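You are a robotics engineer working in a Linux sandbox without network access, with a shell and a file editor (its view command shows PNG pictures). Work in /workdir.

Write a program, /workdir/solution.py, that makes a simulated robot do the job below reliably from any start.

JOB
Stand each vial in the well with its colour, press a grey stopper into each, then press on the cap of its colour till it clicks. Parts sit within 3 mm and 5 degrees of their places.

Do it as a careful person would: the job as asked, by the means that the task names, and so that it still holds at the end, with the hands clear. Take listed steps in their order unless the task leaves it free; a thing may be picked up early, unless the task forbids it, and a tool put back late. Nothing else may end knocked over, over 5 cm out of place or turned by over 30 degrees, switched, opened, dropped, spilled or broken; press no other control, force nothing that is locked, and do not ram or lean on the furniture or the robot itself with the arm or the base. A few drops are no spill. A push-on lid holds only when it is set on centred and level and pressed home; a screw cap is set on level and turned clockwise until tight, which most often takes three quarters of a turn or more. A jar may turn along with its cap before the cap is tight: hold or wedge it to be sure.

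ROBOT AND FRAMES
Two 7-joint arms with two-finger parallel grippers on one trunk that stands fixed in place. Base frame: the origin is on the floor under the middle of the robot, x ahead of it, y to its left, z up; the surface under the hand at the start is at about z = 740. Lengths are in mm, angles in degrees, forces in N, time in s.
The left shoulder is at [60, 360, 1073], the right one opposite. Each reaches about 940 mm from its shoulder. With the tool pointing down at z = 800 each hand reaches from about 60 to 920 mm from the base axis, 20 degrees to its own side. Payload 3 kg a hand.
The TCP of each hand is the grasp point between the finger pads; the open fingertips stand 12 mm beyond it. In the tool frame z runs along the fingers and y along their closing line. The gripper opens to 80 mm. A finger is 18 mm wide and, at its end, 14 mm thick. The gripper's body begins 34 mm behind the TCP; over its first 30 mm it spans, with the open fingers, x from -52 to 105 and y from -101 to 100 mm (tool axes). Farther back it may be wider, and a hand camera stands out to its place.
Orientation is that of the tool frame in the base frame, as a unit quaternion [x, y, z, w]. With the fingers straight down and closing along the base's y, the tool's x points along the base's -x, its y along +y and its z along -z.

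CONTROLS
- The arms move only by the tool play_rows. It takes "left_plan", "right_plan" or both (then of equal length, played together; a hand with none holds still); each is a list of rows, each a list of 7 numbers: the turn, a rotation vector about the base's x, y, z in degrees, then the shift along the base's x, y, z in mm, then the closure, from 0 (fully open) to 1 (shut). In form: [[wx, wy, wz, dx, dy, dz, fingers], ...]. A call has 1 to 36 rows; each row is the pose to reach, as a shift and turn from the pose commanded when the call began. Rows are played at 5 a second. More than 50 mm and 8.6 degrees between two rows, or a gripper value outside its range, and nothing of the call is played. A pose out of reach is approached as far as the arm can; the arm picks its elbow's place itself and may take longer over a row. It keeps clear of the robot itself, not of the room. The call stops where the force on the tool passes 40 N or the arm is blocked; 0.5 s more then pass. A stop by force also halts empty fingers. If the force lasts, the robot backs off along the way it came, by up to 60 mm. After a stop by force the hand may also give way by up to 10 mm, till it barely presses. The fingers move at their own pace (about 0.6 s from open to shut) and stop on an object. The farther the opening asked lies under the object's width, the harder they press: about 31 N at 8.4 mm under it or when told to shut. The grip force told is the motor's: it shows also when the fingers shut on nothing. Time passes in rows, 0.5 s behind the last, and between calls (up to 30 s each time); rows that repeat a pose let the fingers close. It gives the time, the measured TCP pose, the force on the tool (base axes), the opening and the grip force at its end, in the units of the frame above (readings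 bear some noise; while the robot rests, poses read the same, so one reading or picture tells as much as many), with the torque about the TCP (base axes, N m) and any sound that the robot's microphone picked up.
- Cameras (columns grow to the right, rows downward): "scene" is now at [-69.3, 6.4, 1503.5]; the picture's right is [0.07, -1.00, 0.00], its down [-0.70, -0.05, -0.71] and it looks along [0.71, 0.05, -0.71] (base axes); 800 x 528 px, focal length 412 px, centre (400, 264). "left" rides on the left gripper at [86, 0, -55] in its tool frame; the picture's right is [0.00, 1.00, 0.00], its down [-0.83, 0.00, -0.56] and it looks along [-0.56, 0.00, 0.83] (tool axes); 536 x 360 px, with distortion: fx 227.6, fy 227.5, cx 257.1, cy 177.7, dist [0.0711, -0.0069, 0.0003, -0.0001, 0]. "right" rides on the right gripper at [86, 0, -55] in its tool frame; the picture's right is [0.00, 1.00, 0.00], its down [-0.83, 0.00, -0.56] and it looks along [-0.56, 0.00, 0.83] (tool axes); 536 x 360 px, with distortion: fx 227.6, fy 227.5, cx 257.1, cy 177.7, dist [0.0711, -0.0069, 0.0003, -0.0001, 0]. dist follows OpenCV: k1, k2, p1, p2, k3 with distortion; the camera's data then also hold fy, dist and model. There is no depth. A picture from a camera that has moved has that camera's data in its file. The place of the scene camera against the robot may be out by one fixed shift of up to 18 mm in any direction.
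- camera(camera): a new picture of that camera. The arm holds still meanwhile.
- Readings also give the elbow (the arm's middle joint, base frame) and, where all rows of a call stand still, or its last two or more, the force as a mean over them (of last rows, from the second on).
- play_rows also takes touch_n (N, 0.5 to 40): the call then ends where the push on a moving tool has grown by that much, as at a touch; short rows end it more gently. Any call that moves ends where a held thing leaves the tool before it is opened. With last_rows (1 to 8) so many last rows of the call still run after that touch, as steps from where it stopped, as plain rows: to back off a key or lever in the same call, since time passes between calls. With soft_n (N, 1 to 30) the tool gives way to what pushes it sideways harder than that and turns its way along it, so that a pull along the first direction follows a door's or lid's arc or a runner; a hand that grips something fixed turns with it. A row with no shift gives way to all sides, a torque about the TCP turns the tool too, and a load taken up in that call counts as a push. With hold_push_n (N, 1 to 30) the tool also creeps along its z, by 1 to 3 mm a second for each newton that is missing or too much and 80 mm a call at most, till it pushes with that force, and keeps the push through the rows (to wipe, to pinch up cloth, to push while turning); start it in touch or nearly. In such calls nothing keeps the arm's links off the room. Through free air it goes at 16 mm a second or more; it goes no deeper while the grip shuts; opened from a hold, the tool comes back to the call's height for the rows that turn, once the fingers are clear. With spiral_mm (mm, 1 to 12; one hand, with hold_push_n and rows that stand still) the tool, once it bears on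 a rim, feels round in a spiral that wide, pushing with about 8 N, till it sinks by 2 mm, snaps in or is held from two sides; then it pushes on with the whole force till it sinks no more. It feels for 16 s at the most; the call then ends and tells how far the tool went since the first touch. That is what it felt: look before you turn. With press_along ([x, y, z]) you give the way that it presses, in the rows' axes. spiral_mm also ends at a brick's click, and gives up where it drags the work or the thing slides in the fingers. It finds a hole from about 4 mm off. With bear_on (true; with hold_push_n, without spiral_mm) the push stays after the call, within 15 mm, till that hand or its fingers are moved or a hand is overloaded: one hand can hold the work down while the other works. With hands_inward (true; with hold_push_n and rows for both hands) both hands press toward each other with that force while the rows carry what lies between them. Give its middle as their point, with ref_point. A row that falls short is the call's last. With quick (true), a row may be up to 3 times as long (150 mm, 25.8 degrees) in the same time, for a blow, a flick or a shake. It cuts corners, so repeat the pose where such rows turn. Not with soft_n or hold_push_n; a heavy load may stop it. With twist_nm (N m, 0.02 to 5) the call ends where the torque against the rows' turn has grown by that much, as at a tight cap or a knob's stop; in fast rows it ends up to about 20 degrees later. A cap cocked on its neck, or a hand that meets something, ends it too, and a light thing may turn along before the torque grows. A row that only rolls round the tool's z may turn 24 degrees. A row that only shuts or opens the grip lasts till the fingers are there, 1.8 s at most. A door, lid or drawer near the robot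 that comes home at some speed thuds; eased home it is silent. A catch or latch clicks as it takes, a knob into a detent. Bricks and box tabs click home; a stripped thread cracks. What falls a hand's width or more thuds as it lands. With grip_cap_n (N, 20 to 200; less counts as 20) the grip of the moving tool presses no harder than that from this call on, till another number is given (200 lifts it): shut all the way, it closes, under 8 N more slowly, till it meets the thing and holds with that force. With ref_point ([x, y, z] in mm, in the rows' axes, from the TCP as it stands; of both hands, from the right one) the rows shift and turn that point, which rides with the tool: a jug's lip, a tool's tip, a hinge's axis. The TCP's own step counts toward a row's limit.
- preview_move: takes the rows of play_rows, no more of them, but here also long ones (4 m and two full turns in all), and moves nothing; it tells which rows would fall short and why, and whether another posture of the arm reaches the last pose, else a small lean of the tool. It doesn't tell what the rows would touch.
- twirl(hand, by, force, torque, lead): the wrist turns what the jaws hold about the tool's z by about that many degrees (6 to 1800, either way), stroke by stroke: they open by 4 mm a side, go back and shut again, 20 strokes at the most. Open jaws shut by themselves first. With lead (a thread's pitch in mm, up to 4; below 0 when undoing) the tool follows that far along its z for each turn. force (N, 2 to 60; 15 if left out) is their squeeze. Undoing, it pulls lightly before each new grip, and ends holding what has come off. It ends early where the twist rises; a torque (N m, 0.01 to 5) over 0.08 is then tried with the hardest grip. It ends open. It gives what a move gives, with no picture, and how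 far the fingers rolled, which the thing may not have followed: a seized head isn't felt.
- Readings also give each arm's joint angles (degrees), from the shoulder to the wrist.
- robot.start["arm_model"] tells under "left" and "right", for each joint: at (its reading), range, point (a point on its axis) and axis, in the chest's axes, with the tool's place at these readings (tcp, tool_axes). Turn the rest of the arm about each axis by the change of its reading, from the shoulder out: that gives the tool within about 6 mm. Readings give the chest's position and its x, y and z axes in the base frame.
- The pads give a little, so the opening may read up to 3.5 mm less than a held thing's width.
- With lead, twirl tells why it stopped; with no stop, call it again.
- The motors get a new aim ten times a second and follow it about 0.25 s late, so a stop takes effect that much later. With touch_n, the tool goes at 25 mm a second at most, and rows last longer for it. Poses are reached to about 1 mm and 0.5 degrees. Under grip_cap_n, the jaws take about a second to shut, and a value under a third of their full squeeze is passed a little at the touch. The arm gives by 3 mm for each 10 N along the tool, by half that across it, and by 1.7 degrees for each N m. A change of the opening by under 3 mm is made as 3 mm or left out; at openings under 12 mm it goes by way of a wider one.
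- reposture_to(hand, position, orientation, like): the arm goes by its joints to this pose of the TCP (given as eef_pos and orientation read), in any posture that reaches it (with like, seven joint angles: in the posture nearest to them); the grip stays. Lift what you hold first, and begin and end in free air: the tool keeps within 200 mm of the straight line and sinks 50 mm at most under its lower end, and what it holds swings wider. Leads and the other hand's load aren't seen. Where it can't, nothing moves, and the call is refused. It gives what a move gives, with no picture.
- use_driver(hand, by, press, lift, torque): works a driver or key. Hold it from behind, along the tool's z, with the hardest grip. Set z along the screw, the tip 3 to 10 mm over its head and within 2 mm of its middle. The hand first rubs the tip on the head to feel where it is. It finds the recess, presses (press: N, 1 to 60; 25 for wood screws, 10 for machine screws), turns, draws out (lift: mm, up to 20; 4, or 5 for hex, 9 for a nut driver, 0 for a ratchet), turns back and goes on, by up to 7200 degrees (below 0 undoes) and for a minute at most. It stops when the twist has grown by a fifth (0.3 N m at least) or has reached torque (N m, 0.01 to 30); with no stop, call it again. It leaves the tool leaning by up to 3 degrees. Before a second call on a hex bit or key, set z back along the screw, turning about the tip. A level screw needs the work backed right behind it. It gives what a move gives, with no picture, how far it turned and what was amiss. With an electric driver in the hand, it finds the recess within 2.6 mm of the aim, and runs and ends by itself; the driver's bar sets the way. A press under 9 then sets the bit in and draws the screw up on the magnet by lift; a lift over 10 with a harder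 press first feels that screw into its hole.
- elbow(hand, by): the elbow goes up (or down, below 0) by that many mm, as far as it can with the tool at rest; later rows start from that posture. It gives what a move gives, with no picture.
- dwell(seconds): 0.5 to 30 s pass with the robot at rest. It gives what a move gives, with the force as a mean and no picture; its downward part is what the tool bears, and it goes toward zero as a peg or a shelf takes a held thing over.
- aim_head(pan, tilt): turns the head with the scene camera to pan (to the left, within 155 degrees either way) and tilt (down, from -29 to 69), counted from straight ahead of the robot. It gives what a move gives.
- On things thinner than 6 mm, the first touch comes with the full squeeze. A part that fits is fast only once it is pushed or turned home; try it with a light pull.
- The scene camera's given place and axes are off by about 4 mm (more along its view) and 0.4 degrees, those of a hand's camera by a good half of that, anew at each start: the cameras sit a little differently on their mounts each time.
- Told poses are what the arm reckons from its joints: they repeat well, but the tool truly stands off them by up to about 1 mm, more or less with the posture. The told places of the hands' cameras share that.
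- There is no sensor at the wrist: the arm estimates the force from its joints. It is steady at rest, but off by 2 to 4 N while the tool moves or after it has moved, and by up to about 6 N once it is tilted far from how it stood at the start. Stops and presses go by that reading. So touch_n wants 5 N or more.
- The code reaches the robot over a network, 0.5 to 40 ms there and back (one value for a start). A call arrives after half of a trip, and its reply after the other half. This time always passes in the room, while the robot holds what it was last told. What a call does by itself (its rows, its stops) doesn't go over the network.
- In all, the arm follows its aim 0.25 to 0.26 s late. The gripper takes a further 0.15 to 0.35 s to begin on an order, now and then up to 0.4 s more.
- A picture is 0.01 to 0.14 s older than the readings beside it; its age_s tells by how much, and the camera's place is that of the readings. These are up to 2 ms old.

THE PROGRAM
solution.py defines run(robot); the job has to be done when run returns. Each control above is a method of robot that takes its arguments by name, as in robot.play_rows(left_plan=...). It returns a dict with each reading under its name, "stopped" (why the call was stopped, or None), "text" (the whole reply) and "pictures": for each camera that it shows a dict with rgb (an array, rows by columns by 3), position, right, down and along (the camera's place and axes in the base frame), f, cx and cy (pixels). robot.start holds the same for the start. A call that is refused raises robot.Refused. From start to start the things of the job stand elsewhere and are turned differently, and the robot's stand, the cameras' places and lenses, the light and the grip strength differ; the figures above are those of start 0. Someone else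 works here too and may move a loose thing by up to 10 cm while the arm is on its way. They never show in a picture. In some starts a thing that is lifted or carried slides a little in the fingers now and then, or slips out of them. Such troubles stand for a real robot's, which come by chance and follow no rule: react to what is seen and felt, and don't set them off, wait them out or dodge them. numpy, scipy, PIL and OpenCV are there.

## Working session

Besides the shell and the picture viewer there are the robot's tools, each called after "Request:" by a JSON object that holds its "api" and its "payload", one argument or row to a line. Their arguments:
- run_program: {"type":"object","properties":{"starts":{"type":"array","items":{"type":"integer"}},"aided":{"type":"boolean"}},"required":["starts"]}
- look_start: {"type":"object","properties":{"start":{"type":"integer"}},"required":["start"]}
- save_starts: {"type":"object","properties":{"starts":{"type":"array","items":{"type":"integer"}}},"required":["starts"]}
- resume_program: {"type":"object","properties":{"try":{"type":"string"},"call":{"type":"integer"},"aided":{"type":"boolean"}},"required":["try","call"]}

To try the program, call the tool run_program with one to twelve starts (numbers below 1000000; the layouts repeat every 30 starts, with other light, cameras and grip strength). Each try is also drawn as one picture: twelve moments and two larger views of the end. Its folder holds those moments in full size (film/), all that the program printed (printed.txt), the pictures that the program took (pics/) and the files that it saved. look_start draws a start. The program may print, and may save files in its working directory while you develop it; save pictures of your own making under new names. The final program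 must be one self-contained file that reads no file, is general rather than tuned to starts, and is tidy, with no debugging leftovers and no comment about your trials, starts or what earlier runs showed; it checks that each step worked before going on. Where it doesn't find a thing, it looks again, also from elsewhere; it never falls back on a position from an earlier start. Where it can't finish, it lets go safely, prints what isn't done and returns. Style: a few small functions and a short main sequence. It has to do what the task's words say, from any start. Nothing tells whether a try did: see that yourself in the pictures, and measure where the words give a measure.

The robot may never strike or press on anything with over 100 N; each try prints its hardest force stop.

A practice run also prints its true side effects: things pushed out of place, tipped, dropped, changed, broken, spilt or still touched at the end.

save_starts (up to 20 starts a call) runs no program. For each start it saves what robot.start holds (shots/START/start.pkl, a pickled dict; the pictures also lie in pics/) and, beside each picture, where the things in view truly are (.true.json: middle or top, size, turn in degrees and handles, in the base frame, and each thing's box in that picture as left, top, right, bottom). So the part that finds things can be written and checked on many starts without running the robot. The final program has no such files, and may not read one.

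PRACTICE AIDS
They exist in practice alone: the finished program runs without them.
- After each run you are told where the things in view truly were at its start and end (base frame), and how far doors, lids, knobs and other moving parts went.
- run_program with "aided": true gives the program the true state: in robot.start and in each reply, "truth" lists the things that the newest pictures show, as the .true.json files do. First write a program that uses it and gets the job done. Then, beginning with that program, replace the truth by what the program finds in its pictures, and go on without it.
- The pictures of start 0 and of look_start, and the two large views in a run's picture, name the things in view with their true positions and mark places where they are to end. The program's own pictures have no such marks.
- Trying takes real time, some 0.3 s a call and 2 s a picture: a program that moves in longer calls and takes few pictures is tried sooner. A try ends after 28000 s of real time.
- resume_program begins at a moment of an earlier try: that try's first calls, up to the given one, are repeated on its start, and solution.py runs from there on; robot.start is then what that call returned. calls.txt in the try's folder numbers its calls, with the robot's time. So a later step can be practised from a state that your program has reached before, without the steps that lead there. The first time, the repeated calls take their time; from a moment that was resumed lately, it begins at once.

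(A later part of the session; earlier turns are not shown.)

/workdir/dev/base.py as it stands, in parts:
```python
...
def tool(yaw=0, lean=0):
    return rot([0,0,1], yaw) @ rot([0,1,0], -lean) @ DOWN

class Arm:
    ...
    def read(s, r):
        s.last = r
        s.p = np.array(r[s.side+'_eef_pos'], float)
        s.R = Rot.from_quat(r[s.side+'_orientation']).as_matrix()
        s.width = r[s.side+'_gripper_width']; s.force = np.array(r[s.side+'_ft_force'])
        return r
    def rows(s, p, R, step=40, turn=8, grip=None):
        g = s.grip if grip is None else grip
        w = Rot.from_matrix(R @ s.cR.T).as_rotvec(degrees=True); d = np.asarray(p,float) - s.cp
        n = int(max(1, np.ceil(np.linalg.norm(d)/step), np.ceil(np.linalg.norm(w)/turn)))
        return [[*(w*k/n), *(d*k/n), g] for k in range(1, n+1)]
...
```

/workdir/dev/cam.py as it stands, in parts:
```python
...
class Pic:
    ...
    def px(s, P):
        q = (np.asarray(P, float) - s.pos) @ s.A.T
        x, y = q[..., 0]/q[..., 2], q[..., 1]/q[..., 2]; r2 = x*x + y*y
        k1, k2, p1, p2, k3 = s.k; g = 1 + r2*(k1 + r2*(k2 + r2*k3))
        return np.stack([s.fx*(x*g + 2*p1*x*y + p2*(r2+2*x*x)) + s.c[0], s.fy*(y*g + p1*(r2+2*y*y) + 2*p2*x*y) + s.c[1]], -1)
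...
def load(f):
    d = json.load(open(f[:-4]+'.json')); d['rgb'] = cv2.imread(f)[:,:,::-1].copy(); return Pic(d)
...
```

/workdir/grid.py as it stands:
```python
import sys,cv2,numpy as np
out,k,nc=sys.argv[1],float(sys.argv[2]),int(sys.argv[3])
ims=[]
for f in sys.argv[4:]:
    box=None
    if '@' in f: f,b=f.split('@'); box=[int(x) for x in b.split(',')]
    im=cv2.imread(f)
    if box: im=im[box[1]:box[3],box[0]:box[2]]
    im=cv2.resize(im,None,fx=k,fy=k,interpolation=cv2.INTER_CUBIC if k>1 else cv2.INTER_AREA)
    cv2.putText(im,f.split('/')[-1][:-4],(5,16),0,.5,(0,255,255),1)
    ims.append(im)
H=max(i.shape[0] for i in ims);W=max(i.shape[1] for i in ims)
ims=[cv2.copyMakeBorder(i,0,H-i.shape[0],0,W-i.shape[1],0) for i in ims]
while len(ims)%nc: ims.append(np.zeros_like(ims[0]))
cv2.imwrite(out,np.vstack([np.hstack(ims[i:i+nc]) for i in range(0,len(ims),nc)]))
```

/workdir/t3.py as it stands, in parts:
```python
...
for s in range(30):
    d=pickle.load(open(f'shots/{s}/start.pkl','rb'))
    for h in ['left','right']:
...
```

View /workdir/v/a.png

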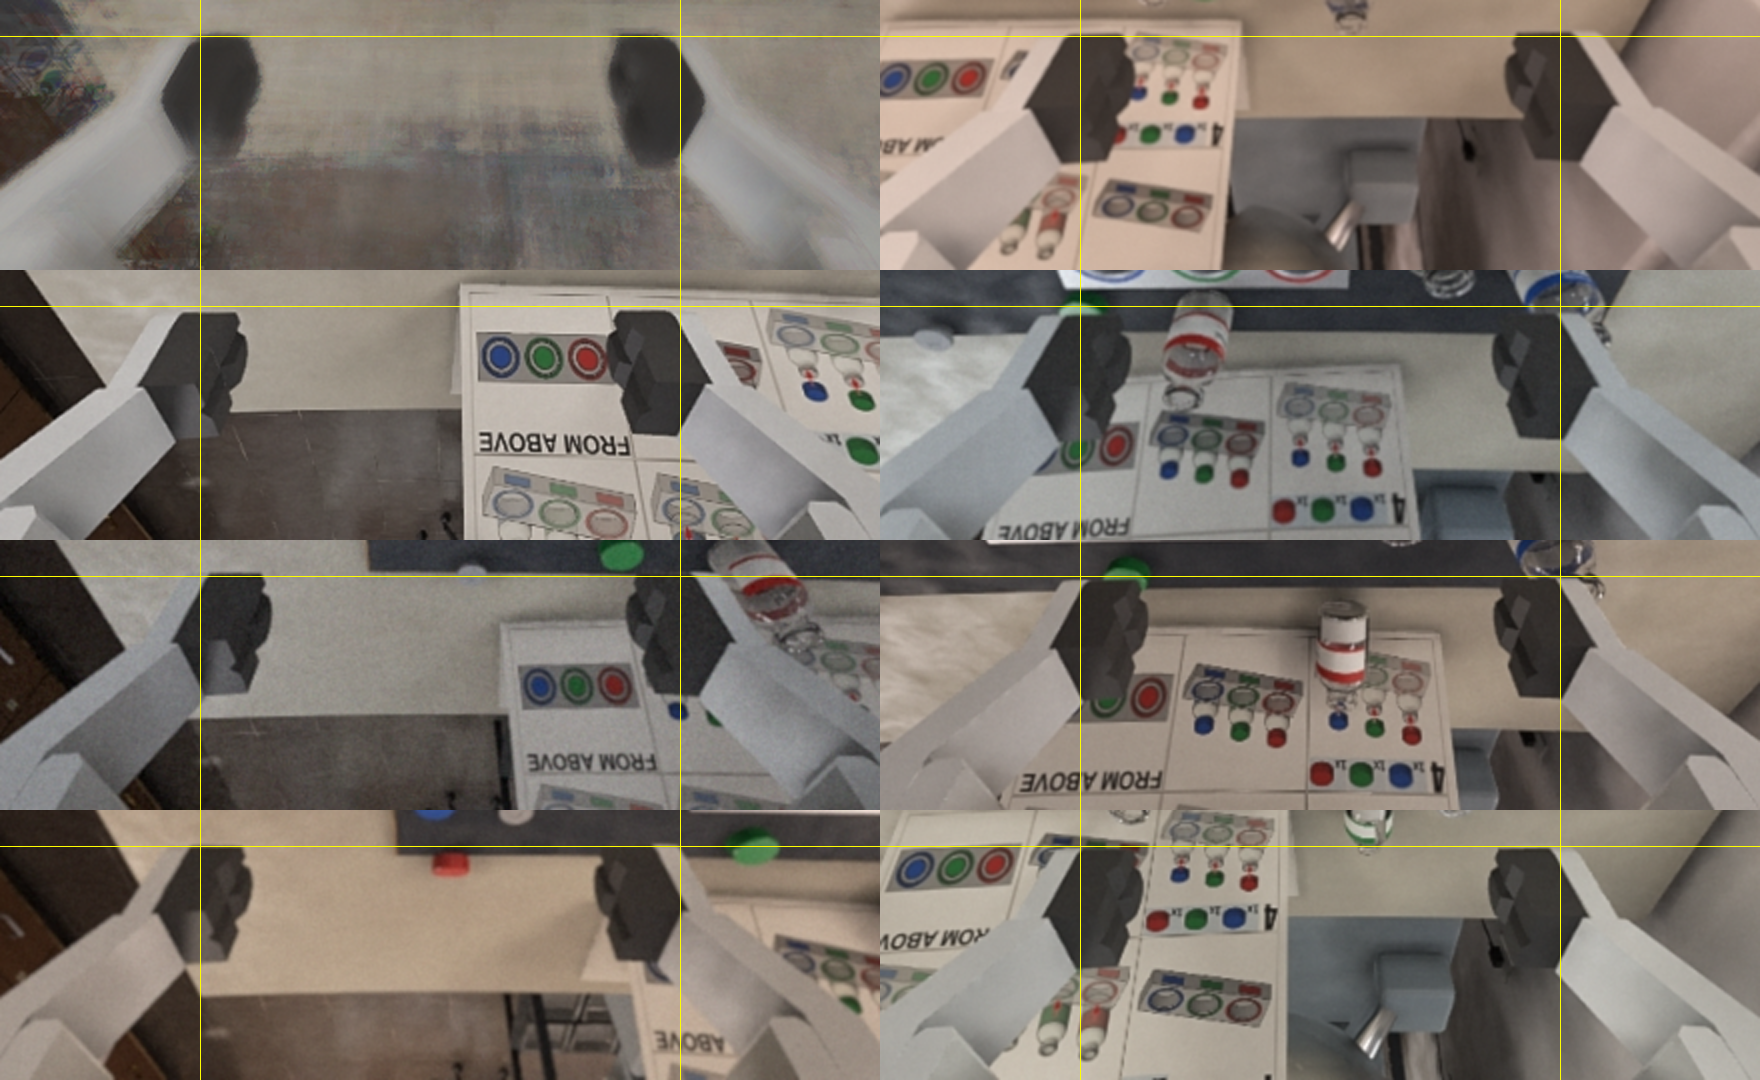

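```bash
cd /workdir; cat > dev/e5.py <<'E'
def both(robot, L, R, pl, Rl, pr, Rr, grip=0):
    a, b = L.rows(pl, Rl, 48, 8.4, grip), R.rows(pr, Rr, 48, 8.4, grip)
    n = max(len(a), len(b)); a += [a[-1]]*(n-len(a)); b += [b[-1]]*(n-len(b))
    r = robot.play_rows(left_plan=np.array(a).tolist(), right_plan=np.array(b).tolist())
    if r['stopped']: print(r['stopped'])
    for A in (L, R): A.read(r); A.cp, A.cR = A.p.copy(), A.R.copy()
def run(robot):
    L, R = Arm(robot,'left'), Arm(robot,'right')
    log = []
    def snap(cam, tag):
        r = robot.camera(camera=cam); r['tag'] = tag; log.append(r)
    S = robot.start; log.append(dict(S, tag='start'))
    both(robot, L, R, [580,330,1030], tool(0), [580,-330,1030], tool(0))
    robot.aim_head(pan=0, tilt=45)
    for c in ('scene','left','right'): snap(c, 'survey')
    both(robot, L, R, [700,150,1000], tool(-15,-15), [700,-150,1000], tool(15,-15))
    for c in ('left','right'): snap(c, 'survey')
    odd = sorted([t for t in S['truth'] if ('stopper' in t['name'] or 'cap' in t['name'][-3:] or 'label' in t['name'])], key=lambda t: -t['tilt'] - t['centre'][0]/100)
    jobs = {'left': [t for t in odd if 'label' in t['name']][:2], 'right': [t for t in odd if 'label' not in t['name'] and t['centre'][1] < -100][:2]}
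    for k in range(2):
        for yaw in (-35, 35):
            P = []
            for side in ('left','right'):
                c = np.array(jobs[side][k]['centre']); T = tool(yaw, 0)
                p = c*[1,1,0] + T[:,0]*(25 if side=='right' else 45) + [0,0,900 if side=='left' or c[1] > -200 else 860]
                sh = np.array([60, 360 if side=='left' else -360, p[2]]); d = np.linalg.norm(p-sh)
                P += [sh + (p-sh)*min(1, 785/d), T]
            both(robot, L, R, *P)
            for c in ('left','right'): snap(c, 'close %s %s' % (jobs[c][k]['name'], jobs[c][k]['centre']))
    pickle.dump(log, open('log.pkl','wb'))
E
cat dev/base.py dev/e5.py > solution.py
```

```text
(no output)
```

Request:
{"api": "run_program", "payload": {
  "starts": [31,33,42,44,49,51,55,57],
  "aided": true
}}

```text
start 31: the program ran to its end; ended at 16 s after 20 calls; force stops 0; side effects: none; picture: runs/008_start31/film.png
truly, at the start (base frame, mm): capping block middle [752.0, -120.0, 763.0], turned 91.0 degrees; red label vial middle [745.0, 83.0, 796.0], turned -115.0 degrees; green label vial middle [645.0, 157.0, 796.0], turned 59.0 degrees; blue label vial middle [785.0, 265.0, 796.0], turned -20.0 degrees; vial stopper middle [622.0, 30.0, 755.0], turned -25.0 degrees; vial stopper middle [617.0, -367.0, 755.0], turned 144.0 degrees; vial stopper middle [793.0, -302.0, 755.0], turned 54.0 degrees; red vial cap middle [800.0, -362.0, 756.0], turned -158.0 degrees; green vial cap middle [824.0, 100.0, 754.0], turned 30.0 degrees; blue vial cap middle [702.0, -381.0, 756.0], turned 7.0 degrees; vial kit board middle [671.0, -44.0, 744.0], turned -92.0 degrees
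truly, at the end (base frame, mm): capping block middle [752.0, -120.0, 763.0], turned 91.0 degrees; red label vial middle [745.0, 83.0, 796.0], turned -115.0 degrees; green label vial middle [645.0, 157.0, 796.0], turned 59.0 degrees; blue label vial middle [785.0, 265.0, 796.0], turned -20.0 degrees; vial stopper middle [622.0, 30.0, 755.0], turned -25.0 degrees; vial stopper middle [617.0, -367.0, 755.0], turned 144.0 degrees; vial stopper middle [793.0, -302.0, 755.0], turned 54.0 degrees; red vial cap middle [800.0, -362.0, 756.0], turned -158.0 degrees; green vial cap middle [824.0, 100.0, 754.0], turned 30.0 degrees; blue vial cap middle [702.0, -381.0, 756.0], turned 7.0 degrees; vial kit board middle [671.0, -44.0, 744.0], turned -92.0 degrees; vial leaflet middle [980.0, -75.0, 873.0], turned -92.0 degrees

start 33: the program ran to its end; ended at 16 s after 20 calls; force stops 0; side effects: none; picture: runs/008_start33/film.png
truly, at the start (base frame, mm): capping block middle [675.0, -25.0, 763.0], turned -90.0 degrees; red label vial middle [868.0, 148.0, 785.0], turned 43.0 degrees; green label vial middle [639.0, 176.0, 796.0], turned -75.0 degrees; blue label vial middle [700.0, 302.0, 796.0], turned -136.0 degrees; vial stopper middle [735.0, -288.0, 755.0], turned -162.0 degrees; vial stopper middle [624.0, -345.0, 755.0], turned -77.0 degrees; vial stopper middle [615.0, -402.0, 755.0], turned -23.0 degrees; red vial cap middle [820.0, -347.0, 755.0], turned -159.0 degrees; green vial cap middle [784.0, -58.0, 756.0], turned 26.0 degrees; blue vial cap middle [724.0, -363.0, 756.0], turned 141.0 degrees; vial kit board middle [675.0, -25.0, 744.0], turned -90.0 degrees
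truly, at the end (base frame, mm): capping block middle [675.0, -25.0, 763.0], turned -90.0 degrees; red label vial middle [868.0, 148.0, 785.0], turned 43.0 degrees; green label vial middle [639.0, 176.0, 796.0], turned -75.0 degrees; blue label vial middle [700.0, 302.0, 796.0], turned -136.0 degrees; vial stopper middle [735.0, -288.0, 755.0], turned -162.0 degrees; vial stopper middle [624.0, -345.0, 755.0], turned -77.0 degrees; vial stopper middle [615.0, -402.0, 755.0], turned -23.0 degrees; red vial cap middle [820.0, -347.0, 755.0], turned -159.0 degrees; green vial cap middle [784.0, -58.0, 756.0], turned 26.0 degrees; blue vial cap middle [724.0, -363.0, 756.0], turned 141.0 degrees; vial kit board middle [675.0, -25.0, 744.0], turned -90.0 degrees; vial leaflet middle [980.0, 44.0, 873.0], turned -92.0 degrees

start 42: the program ran to its end; ended at 16 s after 20 calls; force stops 0; side effects: none; picture: runs/008_start42/film.png
truly, at the start (base frame, mm): capping block middle [715.0, 6.0, 763.0], turned -110.0 degrees; red label vial middle [835.0, 233.0, 796.0], turned 124.0 degrees; green label vial middle [738.0, 265.0, 796.0], turned -49.0 degrees; blue label vial middle [739.0, 364.0, 796.0], turned 52.0 degrees; vial stopper middle [772.0, -362.0, 751.0], turned 9.0 degrees; vial stopper middle [776.0, -206.0, 755.0], turned 81.0 degrees; vial stopper middle [709.0, -311.0, 755.0], turned 47.0 degrees; red vial cap middle [842.0, -247.0, 756.0], turned -54.0 degrees; green vial cap middle [838.0, -83.0, 756.0], turned -93.0 degrees; blue vial cap middle [719.0, -244.0, 756.0], turned -113.0 degrees; vial kit board middle [714.0, 26.0, 744.0], turned -90.0 degrees
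truly, at the end (base frame, mm): capping block middle [715.0, 6.0, 763.0], turned -110.0 degrees; red label vial middle [835.0, 233.0, 796.0], turned 124.0 degrees; green label vial middle [738.0, 265.0, 796.0], turned -49.0 degrees; blue label vial middle [739.0, 364.0, 796.0], turned 52.0 degrees; vial stopper middle [772.0, -362.0, 751.0], turned 9.0 degrees; vial stopper middle [776.0, -206.0, 755.0], turned 81.0 degrees; vial stopper middle [709.0, -311.0, 755.0], turned 47.0 degrees; red vial cap middle [842.0, -247.0, 756.0], turned -54.0 degrees; green vial cap middle [838.0, -83.0, 756.0], turned -93.0 degrees; blue vial cap middle [719.0, -244.0, 756.0], turned -113.0 degrees; vial kit board middle [714.0, 26.0, 744.0], turned -90.0 degrees; vial leaflet middle [1028.0, 18.0, 873.0], turned -87.0 degrees

start 44: the program ran to its end; ended at 17 s after 20 calls; force stops 0; side effects: none; picture: runs/008_start44/film.png
truly, at the start (base frame, mm): capping block middle [731.0, 15.0, 763.0], turned -89.0 degrees; red label vial middle [845.0, 17.0, 796.0], turned 82.0 degrees; green label vial middle [673.0, 357.0, 796.0], turned 171.0 degrees; blue label vial middle [811.0, 247.0, 796.0], turned -71.0 degrees; vial stopper middle [806.0, -369.0, 752.0], turned -4.0 degrees; vial stopper middle [726.0, -251.0, 755.0], turned 134.0 degrees; vial stopper middle [837.0, -236.0, 755.0], turned -2.0 degrees; red vial cap middle [691.0, -354.0, 756.0], turned -32.0 degrees; green vial cap middle [820.0, -78.0, 756.0], turned 25.0 degrees; blue vial cap middle [792.0, -305.0, 756.0], turned 39.0 degrees; vial kit board middle [731.0, 15.0, 744.0], turned -89.0 degrees
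truly, at the end (base frame, mm): capping block middle [731.0, 15.0, 763.0], turned -89.0 degrees; red label vial middle [814.0, 59.0, 796.0], turned 78.0 degrees; green label vial middle [673.0, 357.0, 796.0], turned 171.0 degrees; blue label vial middle [811.0, 247.0, 796.0], turned -71.0 degrees; vial stopper middle [806.0, -369.0, 752.0], turned -4.0 degrees; vial stopper middle [726.0, -251.0, 755.0], turned 134.0 degrees; vial stopper middle [837.0, -236.0, 755.0], turned -2.0 degrees; red vial cap middle [691.0, -354.0, 756.0], turned -32.0 degrees; green vial cap middle [820.0, -78.0, 756.0], turned 25.0 degrees; blue vial cap middle [792.0, -305.0, 756.0], turned 39.0 degrees; vial kit board middle [731.0, 15.0, 744.0], turned -89.0 degrees; vial leaflet middle [1008.0, 36.0, 873.0], turned -92.0 degrees

start 49: the program ran to its end; ended at 14 s after 20 calls; force stops 0; side effects: none; picture: runs/008_start49/film.png
truly, at the start (base frame, mm): capping block middle [681.0, 56.0, 763.0], turned 161.0 degrees; red label vial middle [870.0, 195.0, 785.0], turned -108.0 degrees; green label vial middle [642.0, 208.0, 796.0], turned 124.0 degrees; blue label vial middle [893.0, 347.0, 764.0], turned -90.0 degrees; vial stopper middle [616.0, -130.0, 755.0], turned 127.0 degrees; vial stopper middle [723.0, -365.0, 750.0], turned -155.0 degrees; vial stopper middle [823.0, -220.0, 751.0], turned 83.0 degrees; red vial cap middle [638.0, -342.0, 756.0], turned 94.0 degrees; green vial cap middle [782.0, -88.0, 756.0], turned -52.0 degrees; blue vial cap middle [756.0, -213.0, 756.0], turned -114.0 degrees; vial kit board middle [675.0, 25.0, 744.0], turned -90.0 degrees
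truly, at the end (base frame, mm): capping block middle [681.0, 56.0, 763.0], turned 161.0 degrees; red label vial middle [870.0, 195.0, 785.0], turned -108.0 degrees; green label vial middle [642.0, 208.0, 796.0], turned 124.0 degrees; blue label vial middle [893.0, 347.0, 764.0], turned -90.0 degrees; vial stopper middle [616.0, -130.0, 755.0], turned 127.0 degrees; vial stopper middle [723.0, -365.0, 750.0], turned -155.0 degrees; vial stopper middle [823.0, -220.0, 751.0], turned 83.0 degrees; red vial cap middle [638.0, -342.0, 756.0], turned 94.0 degrees; green vial cap middle [782.0, -88.0, 756.0], turned -52.0 degrees; blue vial cap middle [756.0, -213.0, 756.0], turned -114.0 degrees; vial leaflet middle [983.0, 57.0, 873.0], turned -91.0 degrees; vial kit board middle [675.0, 25.0, 744.0], turned -90.0 degrees

start 51: the program ran to its end; ended at 15 s after 20 calls; force stops 0; side effects: none; picture: runs/008_start51/film.png
truly, at the start (base frame, mm): capping block middle [728.0, 7.0, 763.0], turned 7.0 degrees; red label vial middle [871.0, 173.0, 788.0], turned -141.0 degrees; green label vial middle [650.0, 263.0, 796.0], turned -33.0 degrees; blue label vial middle [638.0, 413.0, 796.0], turned -64.0 degrees; vial stopper middle [749.0, -158.0, 755.0], turned 8.0 degrees; vial stopper middle [774.0, -239.0, 755.0], turned -86.0 degrees; vial stopper middle [648.0, -313.0, 751.0], turned 151.0 degrees; red vial cap middle [804.0, -158.0, 756.0], turned 164.0 degrees; green vial cap middle [688.0, -96.0, 756.0], turned 86.0 degrees; blue vial cap middle [632.0, -184.0, 756.0], turned 151.0 degrees; vial kit board middle [675.0, 75.0, 744.0], turned -90.0 degrees
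truly, at the end (base frame, mm): capping block middle [728.0, 7.0, 763.0], turned 7.0 degrees; red label vial middle [871.0, 173.0, 788.0], turned -141.0 degrees; green label vial middle [650.0, 263.0, 796.0], turned -33.0 degrees; blue label vial middle [638.0, 413.0, 796.0], turned -64.0 degrees; vial stopper middle [749.0, -158.0, 755.0], turned 8.0 degrees; vial stopper middle [774.0, -239.0, 755.0], turned -86.0 degrees; vial stopper middle [648.0, -313.0, 751.0], turned 151.0 degrees; red vial cap middle [804.0, -158.0, 756.0], turned 164.0 degrees; green vial cap middle [688.0, -96.0, 756.0], turned 86.0 degrees; blue vial cap middle [632.0, -184.0, 756.0], turned 151.0 degrees; vial kit board middle [675.0, 75.0, 744.0], turned -90.0 degrees; vial leaflet middle [986.0, -18.0, 873.0], turned -88.0 degrees

start 55: the program ran to its end; ended at 17 s after 20 calls; force stops 0; side effects: none; picture: runs/008_start55/film.png
truly, at the start (base frame, mm): capping block middle [613.0, 78.0, 763.0], turned 0.0 degrees; red label vial middle [748.0, -17.0, 796.0], turned -99.0 degrees; green label vial middle [636.0, 263.0, 796.0], turned -84.0 degrees; blue label vial middle [575.0, 350.0, 796.0], turned 163.0 degrees; vial stopper middle [684.0, -247.0, 755.0], turned 149.0 degrees; vial stopper middle [582.0, -394.0, 752.0], turned 70.0 degrees; vial stopper middle [614.0, -319.0, 755.0], turned -78.0 degrees; red vial cap middle [760.0, -301.0, 754.0], turned 41.0 degrees; green vial cap middle [630.0, -138.0, 756.0], turned -67.0 degrees; blue vial cap middle [679.0, -394.0, 756.0], turned 45.0 degrees; vial kit board middle [616.0, -9.0, 744.0], turned -91.0 degrees; vial leaflet middle [933.0, -17.0, 873.0], turned -87.0 degrees
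truly, at the end (base frame, mm): capping block middle [613.0, 78.0, 763.0], turned 0.0 degrees; red label vial middle [748.0, -17.0, 796.0], turned -99.0 degrees; green label vial middle [636.0, 263.0, 796.0], turned -84.0 degrees; blue label vial middle [575.0, 350.0, 796.0], turned 163.0 degrees; vial stopper middle [684.0, -247.0, 755.0], turned 149.0 degrees; vial stopper middle [582.0, -394.0, 752.0], turned 70.0 degrees; vial stopper middle [614.0, -319.0, 755.0], turned -78.0 degrees; red vial cap middle [760.0, -301.0, 754.0], turned 41.0 degrees; green vial cap middle [630.0, -138.0, 756.0], turned -67.0 degrees; blue vial cap middle [679.0, -394.0, 756.0], turned 45.0 degrees; vial kit board middle [616.0, -9.0, 744.0], turned -91.0 degrees; vial leaflet middle [933.0, -17.0, 873.0], turned -87.0 degrees

start 57: the program ran to its end; ended at 15 s after 20 calls; force stops 0; side effects: none; picture: runs/008_start57/film.png
truly, at the start (base frame, mm): capping block middle [697.0, 57.0, 763.0], turned -120.0 degrees; red label vial middle [754.0, 245.0, 796.0], turned 15.0 degrees; green label vial middle [620.0, 283.0, 796.0], turned 46.0 degrees; blue label vial middle [599.0, 370.0, 796.0], turned -70.0 degrees; vial stopper middle [608.0, -166.0, 755.0], turned -67.0 degrees; vial stopper middle [570.0, -347.0, 752.0], turned -114.0 degrees; vial stopper middle [595.0, -282.0, 755.0], turned 80.0 degrees; red vial cap middle [676.0, -296.0, 756.0], turned -43.0 degrees; green vial cap middle [776.0, -120.0, 753.0], turned -82.0 degrees; blue vial cap middle [672.0, -201.0, 756.0], turned -89.0 degrees; vial kit board middle [622.0, 40.0, 744.0], turned -89.0 degrees
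truly, at the end (base frame, mm): capping block middle [697.0, 57.0, 763.0], turned -120.0 degrees; red label vial middle [754.0, 245.0, 796.0], turned 15.0 degrees; green label vial middle [620.0, 283.0, 796.0], turned 46.0 degrees; blue label vial middle [599.0, 370.0, 796.0], turned -70.0 degrees; vial stopper middle [608.0, -166.0, 755.0], turned -67.0 degrees; vial stopper middle [570.0, -347.0, 752.0], turned -114.0 degrees; vial stopper middle [595.0, -282.0, 755.0], turned 80.0 degrees; red vial cap middle [676.0, -296.0, 756.0], turned -43.0 degrees; green vial cap middle [776.0, -120.0, 753.0], turned -82.0 degrees; blue vial cap middle [672.0, -201.0, 756.0], turned -89.0 degrees; vial leaflet middle [930.0, -11.0, 873.0], turned -87.0 degrees; vial kit board middle [622.0, 40.0, 744.0], turned -89.0 degrees
```

```bash
cd /workdir; ls -d runs/*; ls runs/*start31; stat -c '%y %n' runs/*/printed.txt
```

```text
runs/002_start1
runs/004_start0
runs/005_start0
runs/006_start0
runs/007_start0
runs/008_start31
runs/008_start33
runs/008_start42
runs/008_start44
runs/008_start49
runs/008_start51
runs/008_start55
runs/008_start57
calls.txt
film
film.png
log.pkl
pics
printed.txt
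solution.py
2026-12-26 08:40:35.696395033 +0000 runs/004_start0/printed.txt
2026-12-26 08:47:38.768762631 +0000 runs/005_start0/printed.txt
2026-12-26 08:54:58.560783656 +0000 runs/006_start0/printed.txt
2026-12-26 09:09:53.988826463 +0000 runs/007_start0/printed.txt
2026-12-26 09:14:31.603617676 +0000 runs/008_start31/printed.txt
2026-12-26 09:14:33.480839824 +0000 runs/008_start33/printed.txt
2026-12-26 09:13:35.512608984 +0000 runs/008_start42/printed.txt
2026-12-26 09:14:32.092375605 +0000 runs/008_start44/printed.txt
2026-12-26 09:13:36.476637721 +0000 runs/008_start49/printed.txt
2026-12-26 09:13:36.400837096 +0000 runs/008_start51/printed.txt
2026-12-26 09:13:36.241181300 +0000 runs/008_start55/printed.txt
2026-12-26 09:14:30.715162102 +0000 runs/008_start57/printed.txt
```

```bash
cd /workdir
cat > t4.py <<'E'
import pickle,numpy as np,cv2,sys
from scipy.spatial.transform import Rotation as Rot
log=pickle.load(open('runs/008_start49/log.pkl','rb'))
for r in log[1:]:
    for h,p in r['pictures'].items():
        if h=='scene': continue
        R=Rot.from_quat(r[h+'_orientation']).as_matrix()
        print(h,r[h+'_eef_pos'],((p['position']-r[h+'_eef_pos'])@R).round(1),(p['along']@R).round(4),(p['right']@R).round(4),p['age_s'],r[h+'_joint angles'])
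print([k for k in log[-1]])
E
python t4.py; P=runs/008_start49/pics; ls $P/*.png | tr '\n' ' ' | sed "s#$P/##g";  python grid.py v/a.png 1 3 $(ls $P/*.png | tail -12)
```

```text
000_left.png 000_right.png 000_scene.png 003_scene.png 004_left.png 005_right.png 007_left.png 008_right.png 010_left.png 011_right.png 014_left.png 015_right.png 017_left.png 018_right.png 020_left.png 021_right.png Traceback (most recent call last):
  File "/workdir/t4.py", line 7, in <module>
    R=Rot.from_quat(r[h+'_orientation']).as_matrix()
                    ~^^^^^^^^^^^^^^^^^^
KeyError: 'left_orientation'
```

View /workdir/v/a.png

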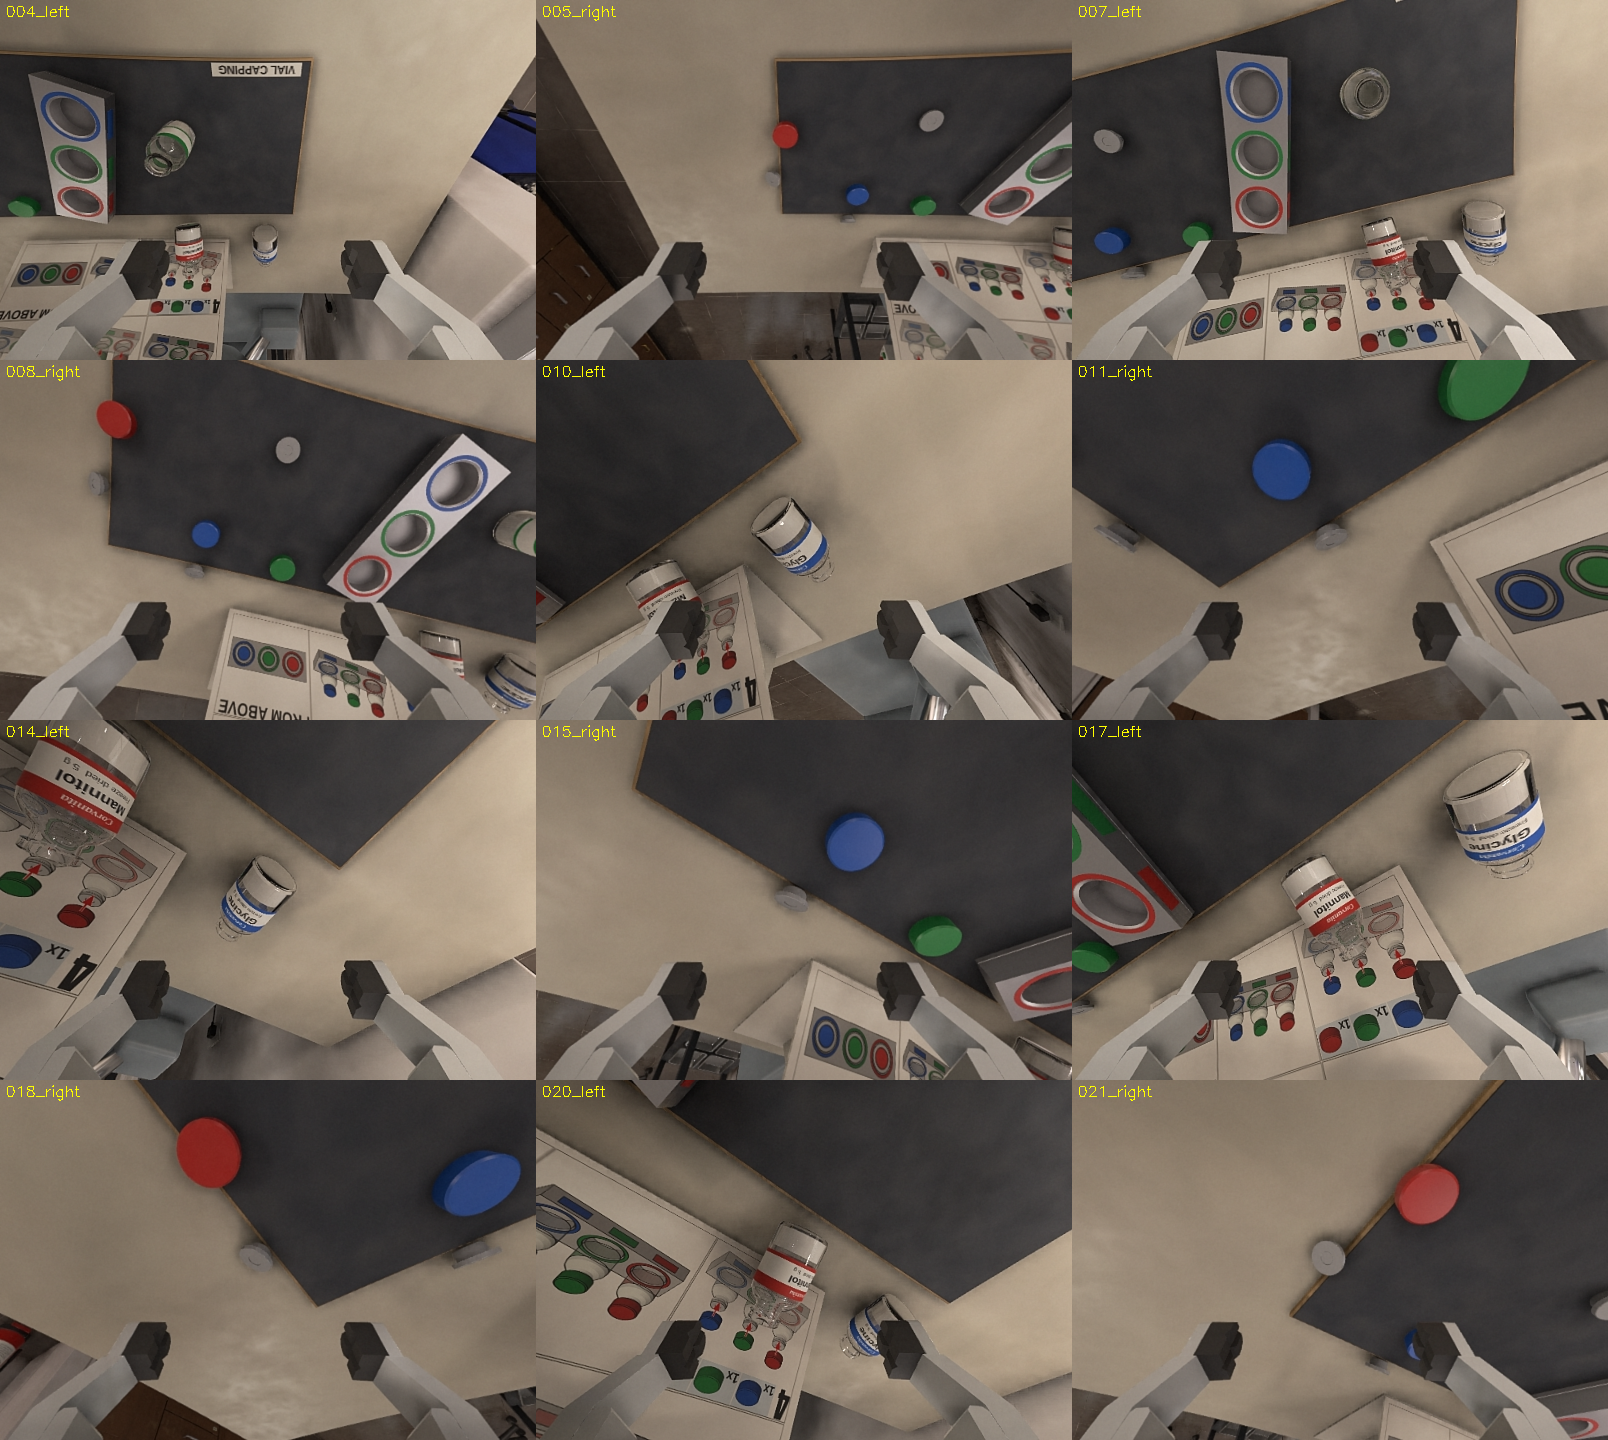

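```bash
cd /workdir; cat > t4.py <<'E'
import pickle,numpy as np,cv2,sys
sys.path.insert(0,'dev')
from base import *
for s in (31,33,49,57):
    log=pickle.load(open(f'runs/008_start{s}/log.pkl','rb'))
    r=log[0]
    for h,sg,i in (('left',1,2),('right',-1,3)):
        R=Rot.from_quat(r[h+'_orientation']).as_matrix()
        print(s,h,((r['pictures'][h]['position']-r[h+'_eef_pos'])@R).round(1),
         ((log[i]['pictures'][h]['position']-[580,330*sg,1030])@tool()).round(1),
         ((log[i+2]['pictures'][h]['position']-[700,150*sg,1000])@tool(-15*sg,-15)).round(1))
print(list(log[3]), log[3]['text'])
import json,glob
for f in ['027','029','032']:
    print(json.load(open(f'runs/006_start0/pics/{f}_right.json'))['position'])
E
python t4.py
```

```text
31 left [ 86.6  -1.1 -54.3] [ 86.4  -2.5 -54.3] [ 88.   -0.7 -53.8]
31 right [ 86.5   0.1 -54. ] [ 87.2   0.1 -55. ] [ 85.6   0.5 -53.7]
33 left [ 84.9   1.1 -54.4] [ 84.7   1.2 -55. ] [ 84.1   1.  -53.3]
33 right [ 85.    0.4 -54.2] [ 85.5  -0.4 -54.1] [ 85.1   0.2 -53.7]
49 left [ 86.2  -0.9 -54.1] [ 86.5  -0.9 -53.9] [ 86.7  -1.4 -54.2]
49 right [ 86.4   0.1 -54. ] [ 86.1   0.7 -54.2] [ 86.   -0.2 -53.9]
57 left [ 84.5  -0.1 -54.3] [ 84.7   0.2 -53.7] [ 85.   -0.4 -54.9]
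57 right [ 85.1  -0.5 -54.1] [ 85.4  -0.7 -53.7] [ 85.4  -0.2 -54.6]
['stopped', 'text', 'taken', 'truth', 'pictures', 'tag'] taken
[559.3, -91.0, 932.1]
[559.4, -90.9, 915.6]
[559.4, -91.0, 915.6]
```

```bash
cd /workdir; cat > t5.py <<'E'
import pickle,numpy as np,cv2,sys
sys.path.insert(0,'dev')
from cam import *
from scipy.spatial.transform import Rotation as Rot
out=[]
for s,h in ((2,'right'),(9,'right')):
    d=pickle.load(open(f'shots/{s}/start.pkl','rb')); p=Pic(d['pictures'][h])
    k=5; im=cv2.resize(p.rgb[230:360,330:490,::-1],None,fx=k,fy=k,interpolation=cv2.INTER_CUBIC)
    im=np.clip(im*1.3,0,255).astype(np.uint8)
    for u in range(330,490,10): cv2.line(im,(int((u-330+.5)*k),0),(int((u-330+.5)*k),8),(0,0,255)); cv2.putText(im,str(u),(int((u-330)*k)-10,20),0,.35,(0,0,255))
    for v in range(230,360,10): cv2.line(im,(0,int((v-230+.5)*k)),(8,int((v-230+.5)*k)),(0,0,255)); cv2.putText(im,str(v),(10,int((v-230)*k)+6),0,.35,(0,0,255))
    R=Rot.from_quat(d[h+'_orientation']).as_matrix()
    for q in [(9,40,12),(9,48,12),(9,54,12),(9,48,-5),(-9,48,-5),(-9,40,-5),(9,40,-5)]:
        uv=p.px(d[h+'_eef_pos']+R@q); cv2.circle(im,(int((uv[0]-330+.5)*k),int((uv[1]-230+.5)*k)),3,(0,255,0),-1)
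    out.append(im)
cv2.imwrite('v/a.png',np.hstack(out))
E
python t5.py
```

```text
(no output)
```

View /workdir/v/a.png

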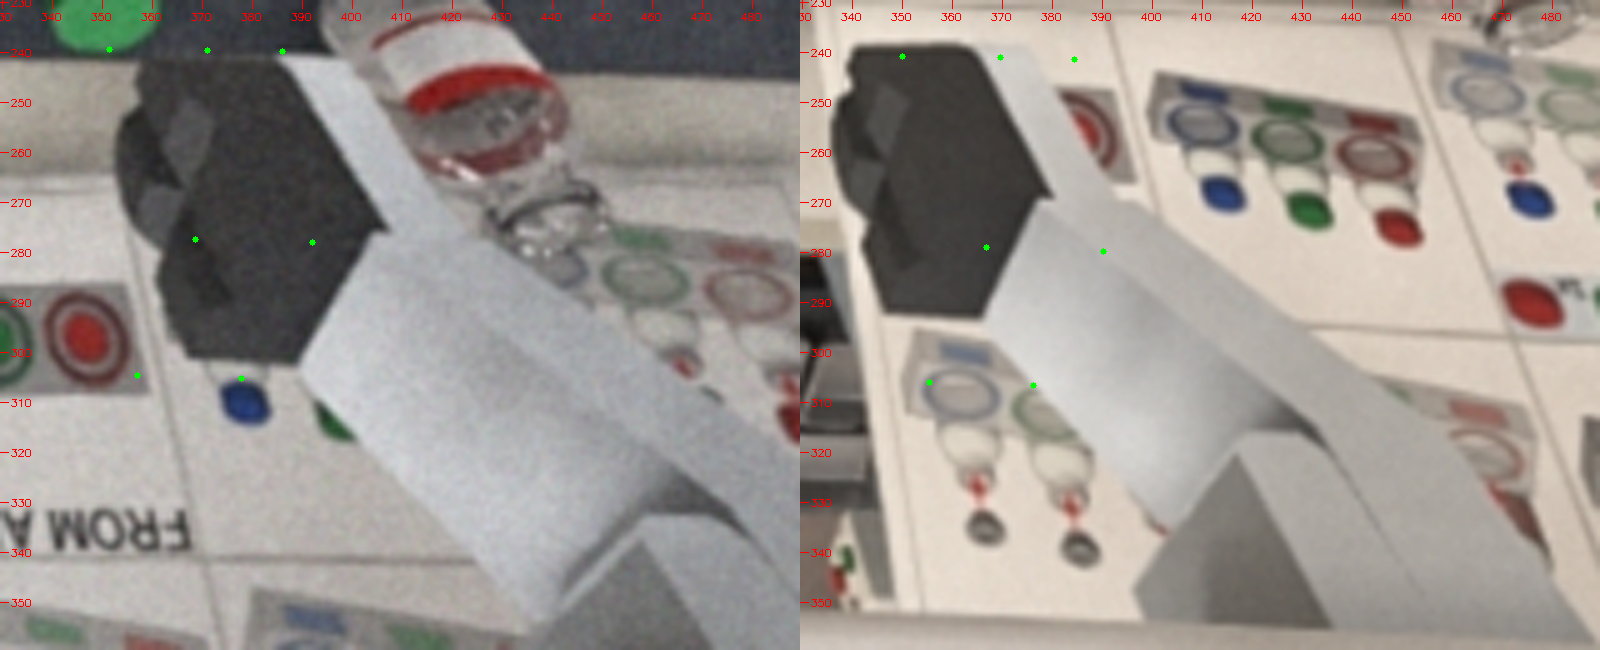

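```bash
cd /workdir
cat > t6.py <<'E'
import pickle,numpy as np,cv2,sys,json
sys.path.insert(0,'dev')
from cam import *
from scipy.spatial.transform import Rotation as Rot
from scipy.optimize import least_squares
def samp(im,uv):
    uv=uv.astype(np.float32); return cv2.remap(im,uv[...,0],uv[...,1],cv2.INTER_LINEAR,borderMode=cv2.BORDER_REPLICATE)
def find(p,im,P,T,D,reach):
    uv=p.px(P); t=p.px(P+.1*T)-uv; t/=np.linalg.norm(t,axis=1,keepdims=True); n=t[:,::-1]*[1,-1]
    n*=np.sign(((p.px(P+.1*D)-uv)*n).sum(1))[:,None]
    s=np.arange(-reach,reach+.01,.25)
    pr=samp(im,uv[:,None]+n[:,None]*s[None,:,None])
    g=pr[:,6:]-pr[:,:-6]; s=s[3:-3]; i=g.argmax(1)
    w=np.clip(g-.6*g.max(1,keepdims=True),0,None)*(abs(s[None]-s[i][:,None])<1.6)
    off=(w*s).sum(1)/(w.sum(1)+1e-9)
    return uv+n*off[:,None],n,g.max(1)
def seg(a,b,d,n=10):
    a,b=np.array(a,float),np.array(b,float); k=np.linspace(0,1,n)[:,None]
    return a+(b-a)*k,np.tile(b-a,(n,1)),np.tile(np.array(d,float),(n,1))
def model(m):
    S=[seg((9,m[0],10),(9,m[1],-3),(0,-1,0)),seg((7,m[2],-5),(-7,m[3],-5),(0,-1,0)),seg((9,42.5,m[4]),(9,47,m[4]),(0,0,-1),5),seg((-9,42,m[5]),(-9,46,m[5]),(1,0,0),5)]
    P,T,D=[np.vstack(x) for x in zip(*S)]; f=np.array([1,-1,1])
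    return np.vstack([P,P*f]),np.vstack([T,T*f]),np.vstack([D,D*f])
data=[]
for s in range(30):
    d=pickle.load(open(f'shots/{s}/start.pkl','rb'))
    for h in ('left','right'):
        p=Pic(d['pictures'][h]); R=Rot.from_quat(d[h+'_orientation']).as_matrix()
        p.world=(p.pos.copy(),p.A.copy()); p.R=R
        p.pos=(p.pos-d[h+'_eef_pos'])@R; p.A=p.A@R; p.pos0=p.pos.copy(); p.A0=p.A.copy()
        p.im=-cv2.GaussianBlur(p.rgb.mean(2).astype(np.float32),(0,0),.6); p.s=s;p.h=h; p.w=d[h+'_gripper_width']
        data.append(p)
def setp(p,x): p.pos=p.pos0+x[:3]@p.A0; p.A=Rot.from_rotvec([0,0,np.radians(x[3])]).as_matrix()@p.A0
m=np.array([49.5,49.5,47.5,47.5,12,-5.])
for p in data:
    P,T,D=model(m); best=[]
    G=np.stack(np.meshgrid(np.arange(-7,7.1,.7),np.arange(-7,7.1,.7),np.arange(-14,14.1,1.)),-1).reshape(-1,3)
    sh=(G@p.A0)[:,None]; D_=D/np.linalg.norm(D,axis=1,keepdims=True)
    sc=np.tanh((samp(p.im,p.px(P+.9*D_-sh))-samp(p.im,p.px(P-.9*D_-sh)))/60).mean(1)
    p.x=np.r_[G[sc.argmax()],0]; setp(p,p.x)
for it in range(6):
    for p in data:
        P,T,D=model(m); p.e=find(p,p.im,P,T,D,3)
        def res(x,p=p): setp(p,x); return np.r_[((p.px(P)-p.e[0])*p.e[1]).sum(1)*(p.e[2]>15),x[3]]
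        p.x=least_squares(res,p.x,loss='cauchy',f_scale=.4).x; setp(p,p.x)
    mean=np.mean([p.x for p in data],0); mean[1]=0; mean[3]=0
    for p in data: p.x=p.x-mean; setp(p,p.x)
    def res2(m):
        P=model(m)[0]; return np.concatenate([((p.px(P)-p.e[0])*p.e[1]).sum(1)*(p.e[2]>15) for p in data])
    r=least_squares(res2,m,loss='cauchy',f_scale=.4); m=r.x
    print(it,mean.round(2),m.round(2),np.median(abs(r.fun[r.fun!=0])).round(3))
X=np.array([p.x for p in data]); print(X.mean(0).round(2),X.std(0).round(2),abs(X).max(0).round(1))
Y=np.array([p.pos for p in data]); print('true mount',Y.mean(0).round(2),Y.std(0).round(2))
Y0=np.array([p.pos0 for p in data]); print('told',Y0.mean(0).round(2),Y0.std(0).round(2),[np.corrcoef(Y[:,i],Y0[:,i])[0,1].round(2) for i in range(3)])
print(np.median(r.fun.reshape(60,-1),0).round(1))
pickle.dump({(p.s,p.h):p.x for p in data},open('fing.pkl','wb'))
E
python t6.py
```

```text
0 [0.51 0.   0.56 0.  ] [49.18 49.32 47.47 47.46 10.91 -4.75] 0.323
1 [0.43 0.   0.64 0.  ] [49.04 49.19 47.61 47.57 10.59 -4.35] 0.211
2 [0.42 0.   0.65 0.  ] [48.9  49.05 47.76 47.72 10.27 -4.55] 0.228
3 [0.42 0.   0.64 0.  ] [48.77 48.91 47.9  47.86  9.95 -4.8 ] 0.219
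4 [0.42 0.   0.64 0.  ] [48.61 48.79 48.04 48.    9.63 -5.06] 0.221
5 [0.42 0.   0.64 0.  ] [48.41 48.68 48.18 48.14  9.32 -5.31] 0.23
[ 0.    1.01 -0.    0.  ] [1.41 1.41 2.83 0.21] [3.9 4.  8.5 0.5]
true mount [ 84.88  -0.16 -54.68] [1.9  1.19 2.36]
told [ 85.71  -0.16 -54.11] [0.7  0.72 0.22] [np.float64(-0.08), np.float64(-0.03), np.float64(-0.1)]
[-1.2 -0.1  0.1  0.  -0.  -0.  -0.1 -0.1 -0.2 -0.2 -0.1 -0.1 -0.1 -0.1
 -0.1 -0.1 -0.1 -0.1 -0.1 -0.1 -0.1  0.   0.   0.1  0.1  0.   0.   0.
  0.   0.  -0.8  1.7  2.   2.   2.   1.9  1.9  1.9  1.9  1.8  2.   2.
  2.   2.   2.   2.   2.   2.   2.   2.  -0.2 -0.1  0.   0.   0.1  0.
  0.   0.   0.   0. ]
```

```bash
cd /workdir; sed -i 's/mean\[1\]=0; mean\[3\]=0/mean[0]=0; mean[3]=0/' t6.py; python t6.py
```

```text
0 [ 0.   -0.27  0.56  0.  ] [49.52 49.63 48.08 48.1  10.58 -5.01] 0.093
1 [ 0.    0.01 -0.03  0.  ] [49.49 49.64 48.07 48.06 10.58 -4.35] 0.083
2 [ 0.    0.01 -0.    0.  ] [49.49 49.64 48.07 48.07 10.57 -4.28] 0.083
3 [ 0.  0. -0.  0.] [49.49 49.64 48.07 48.07 10.57 -4.27] 0.08
4 [ 0.  0. -0.  0.] [49.49 49.64 48.07 48.07 10.57 -4.27] 0.08
5 [ 0. -0. -0.  0.] [49.49 49.64 48.07 48.07 10.57 -4.27] 0.08
[ 0.51  0.    0.   -0.01] [1.42 1.43 2.88 0.2 ] [3.5 3.6 8.6 0.5]
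true mount [ 85.71   0.35 -54.11] [1.94 1.19 2.4 ]
told [ 85.71  -0.16 -54.11] [0.7  0.72 0.22] [np.float64(-0.08), np.float64(-0.04), np.float64(-0.1)]
[-0.4  0.   0.   0.   0.   0.   0.   0.  -0.  -0.   0.   0.   0.   0.
 -0.  -0.  -0.  -0.  -0.1 -0.  -0.1 -0.   0.   0.   0.1  0.   0.   0.
  0.   0.  -0.4  0.1  0.1  0.1  0.1  0.1  0.  -0.  -0.1 -0.1 -0.  -0.
 -0.  -0.  -0.  -0.  -0.   0.   0.1  0.1 -0.2 -0.1  0.   0.1  0.1  0.
  0.   0.   0.   0. ]
```

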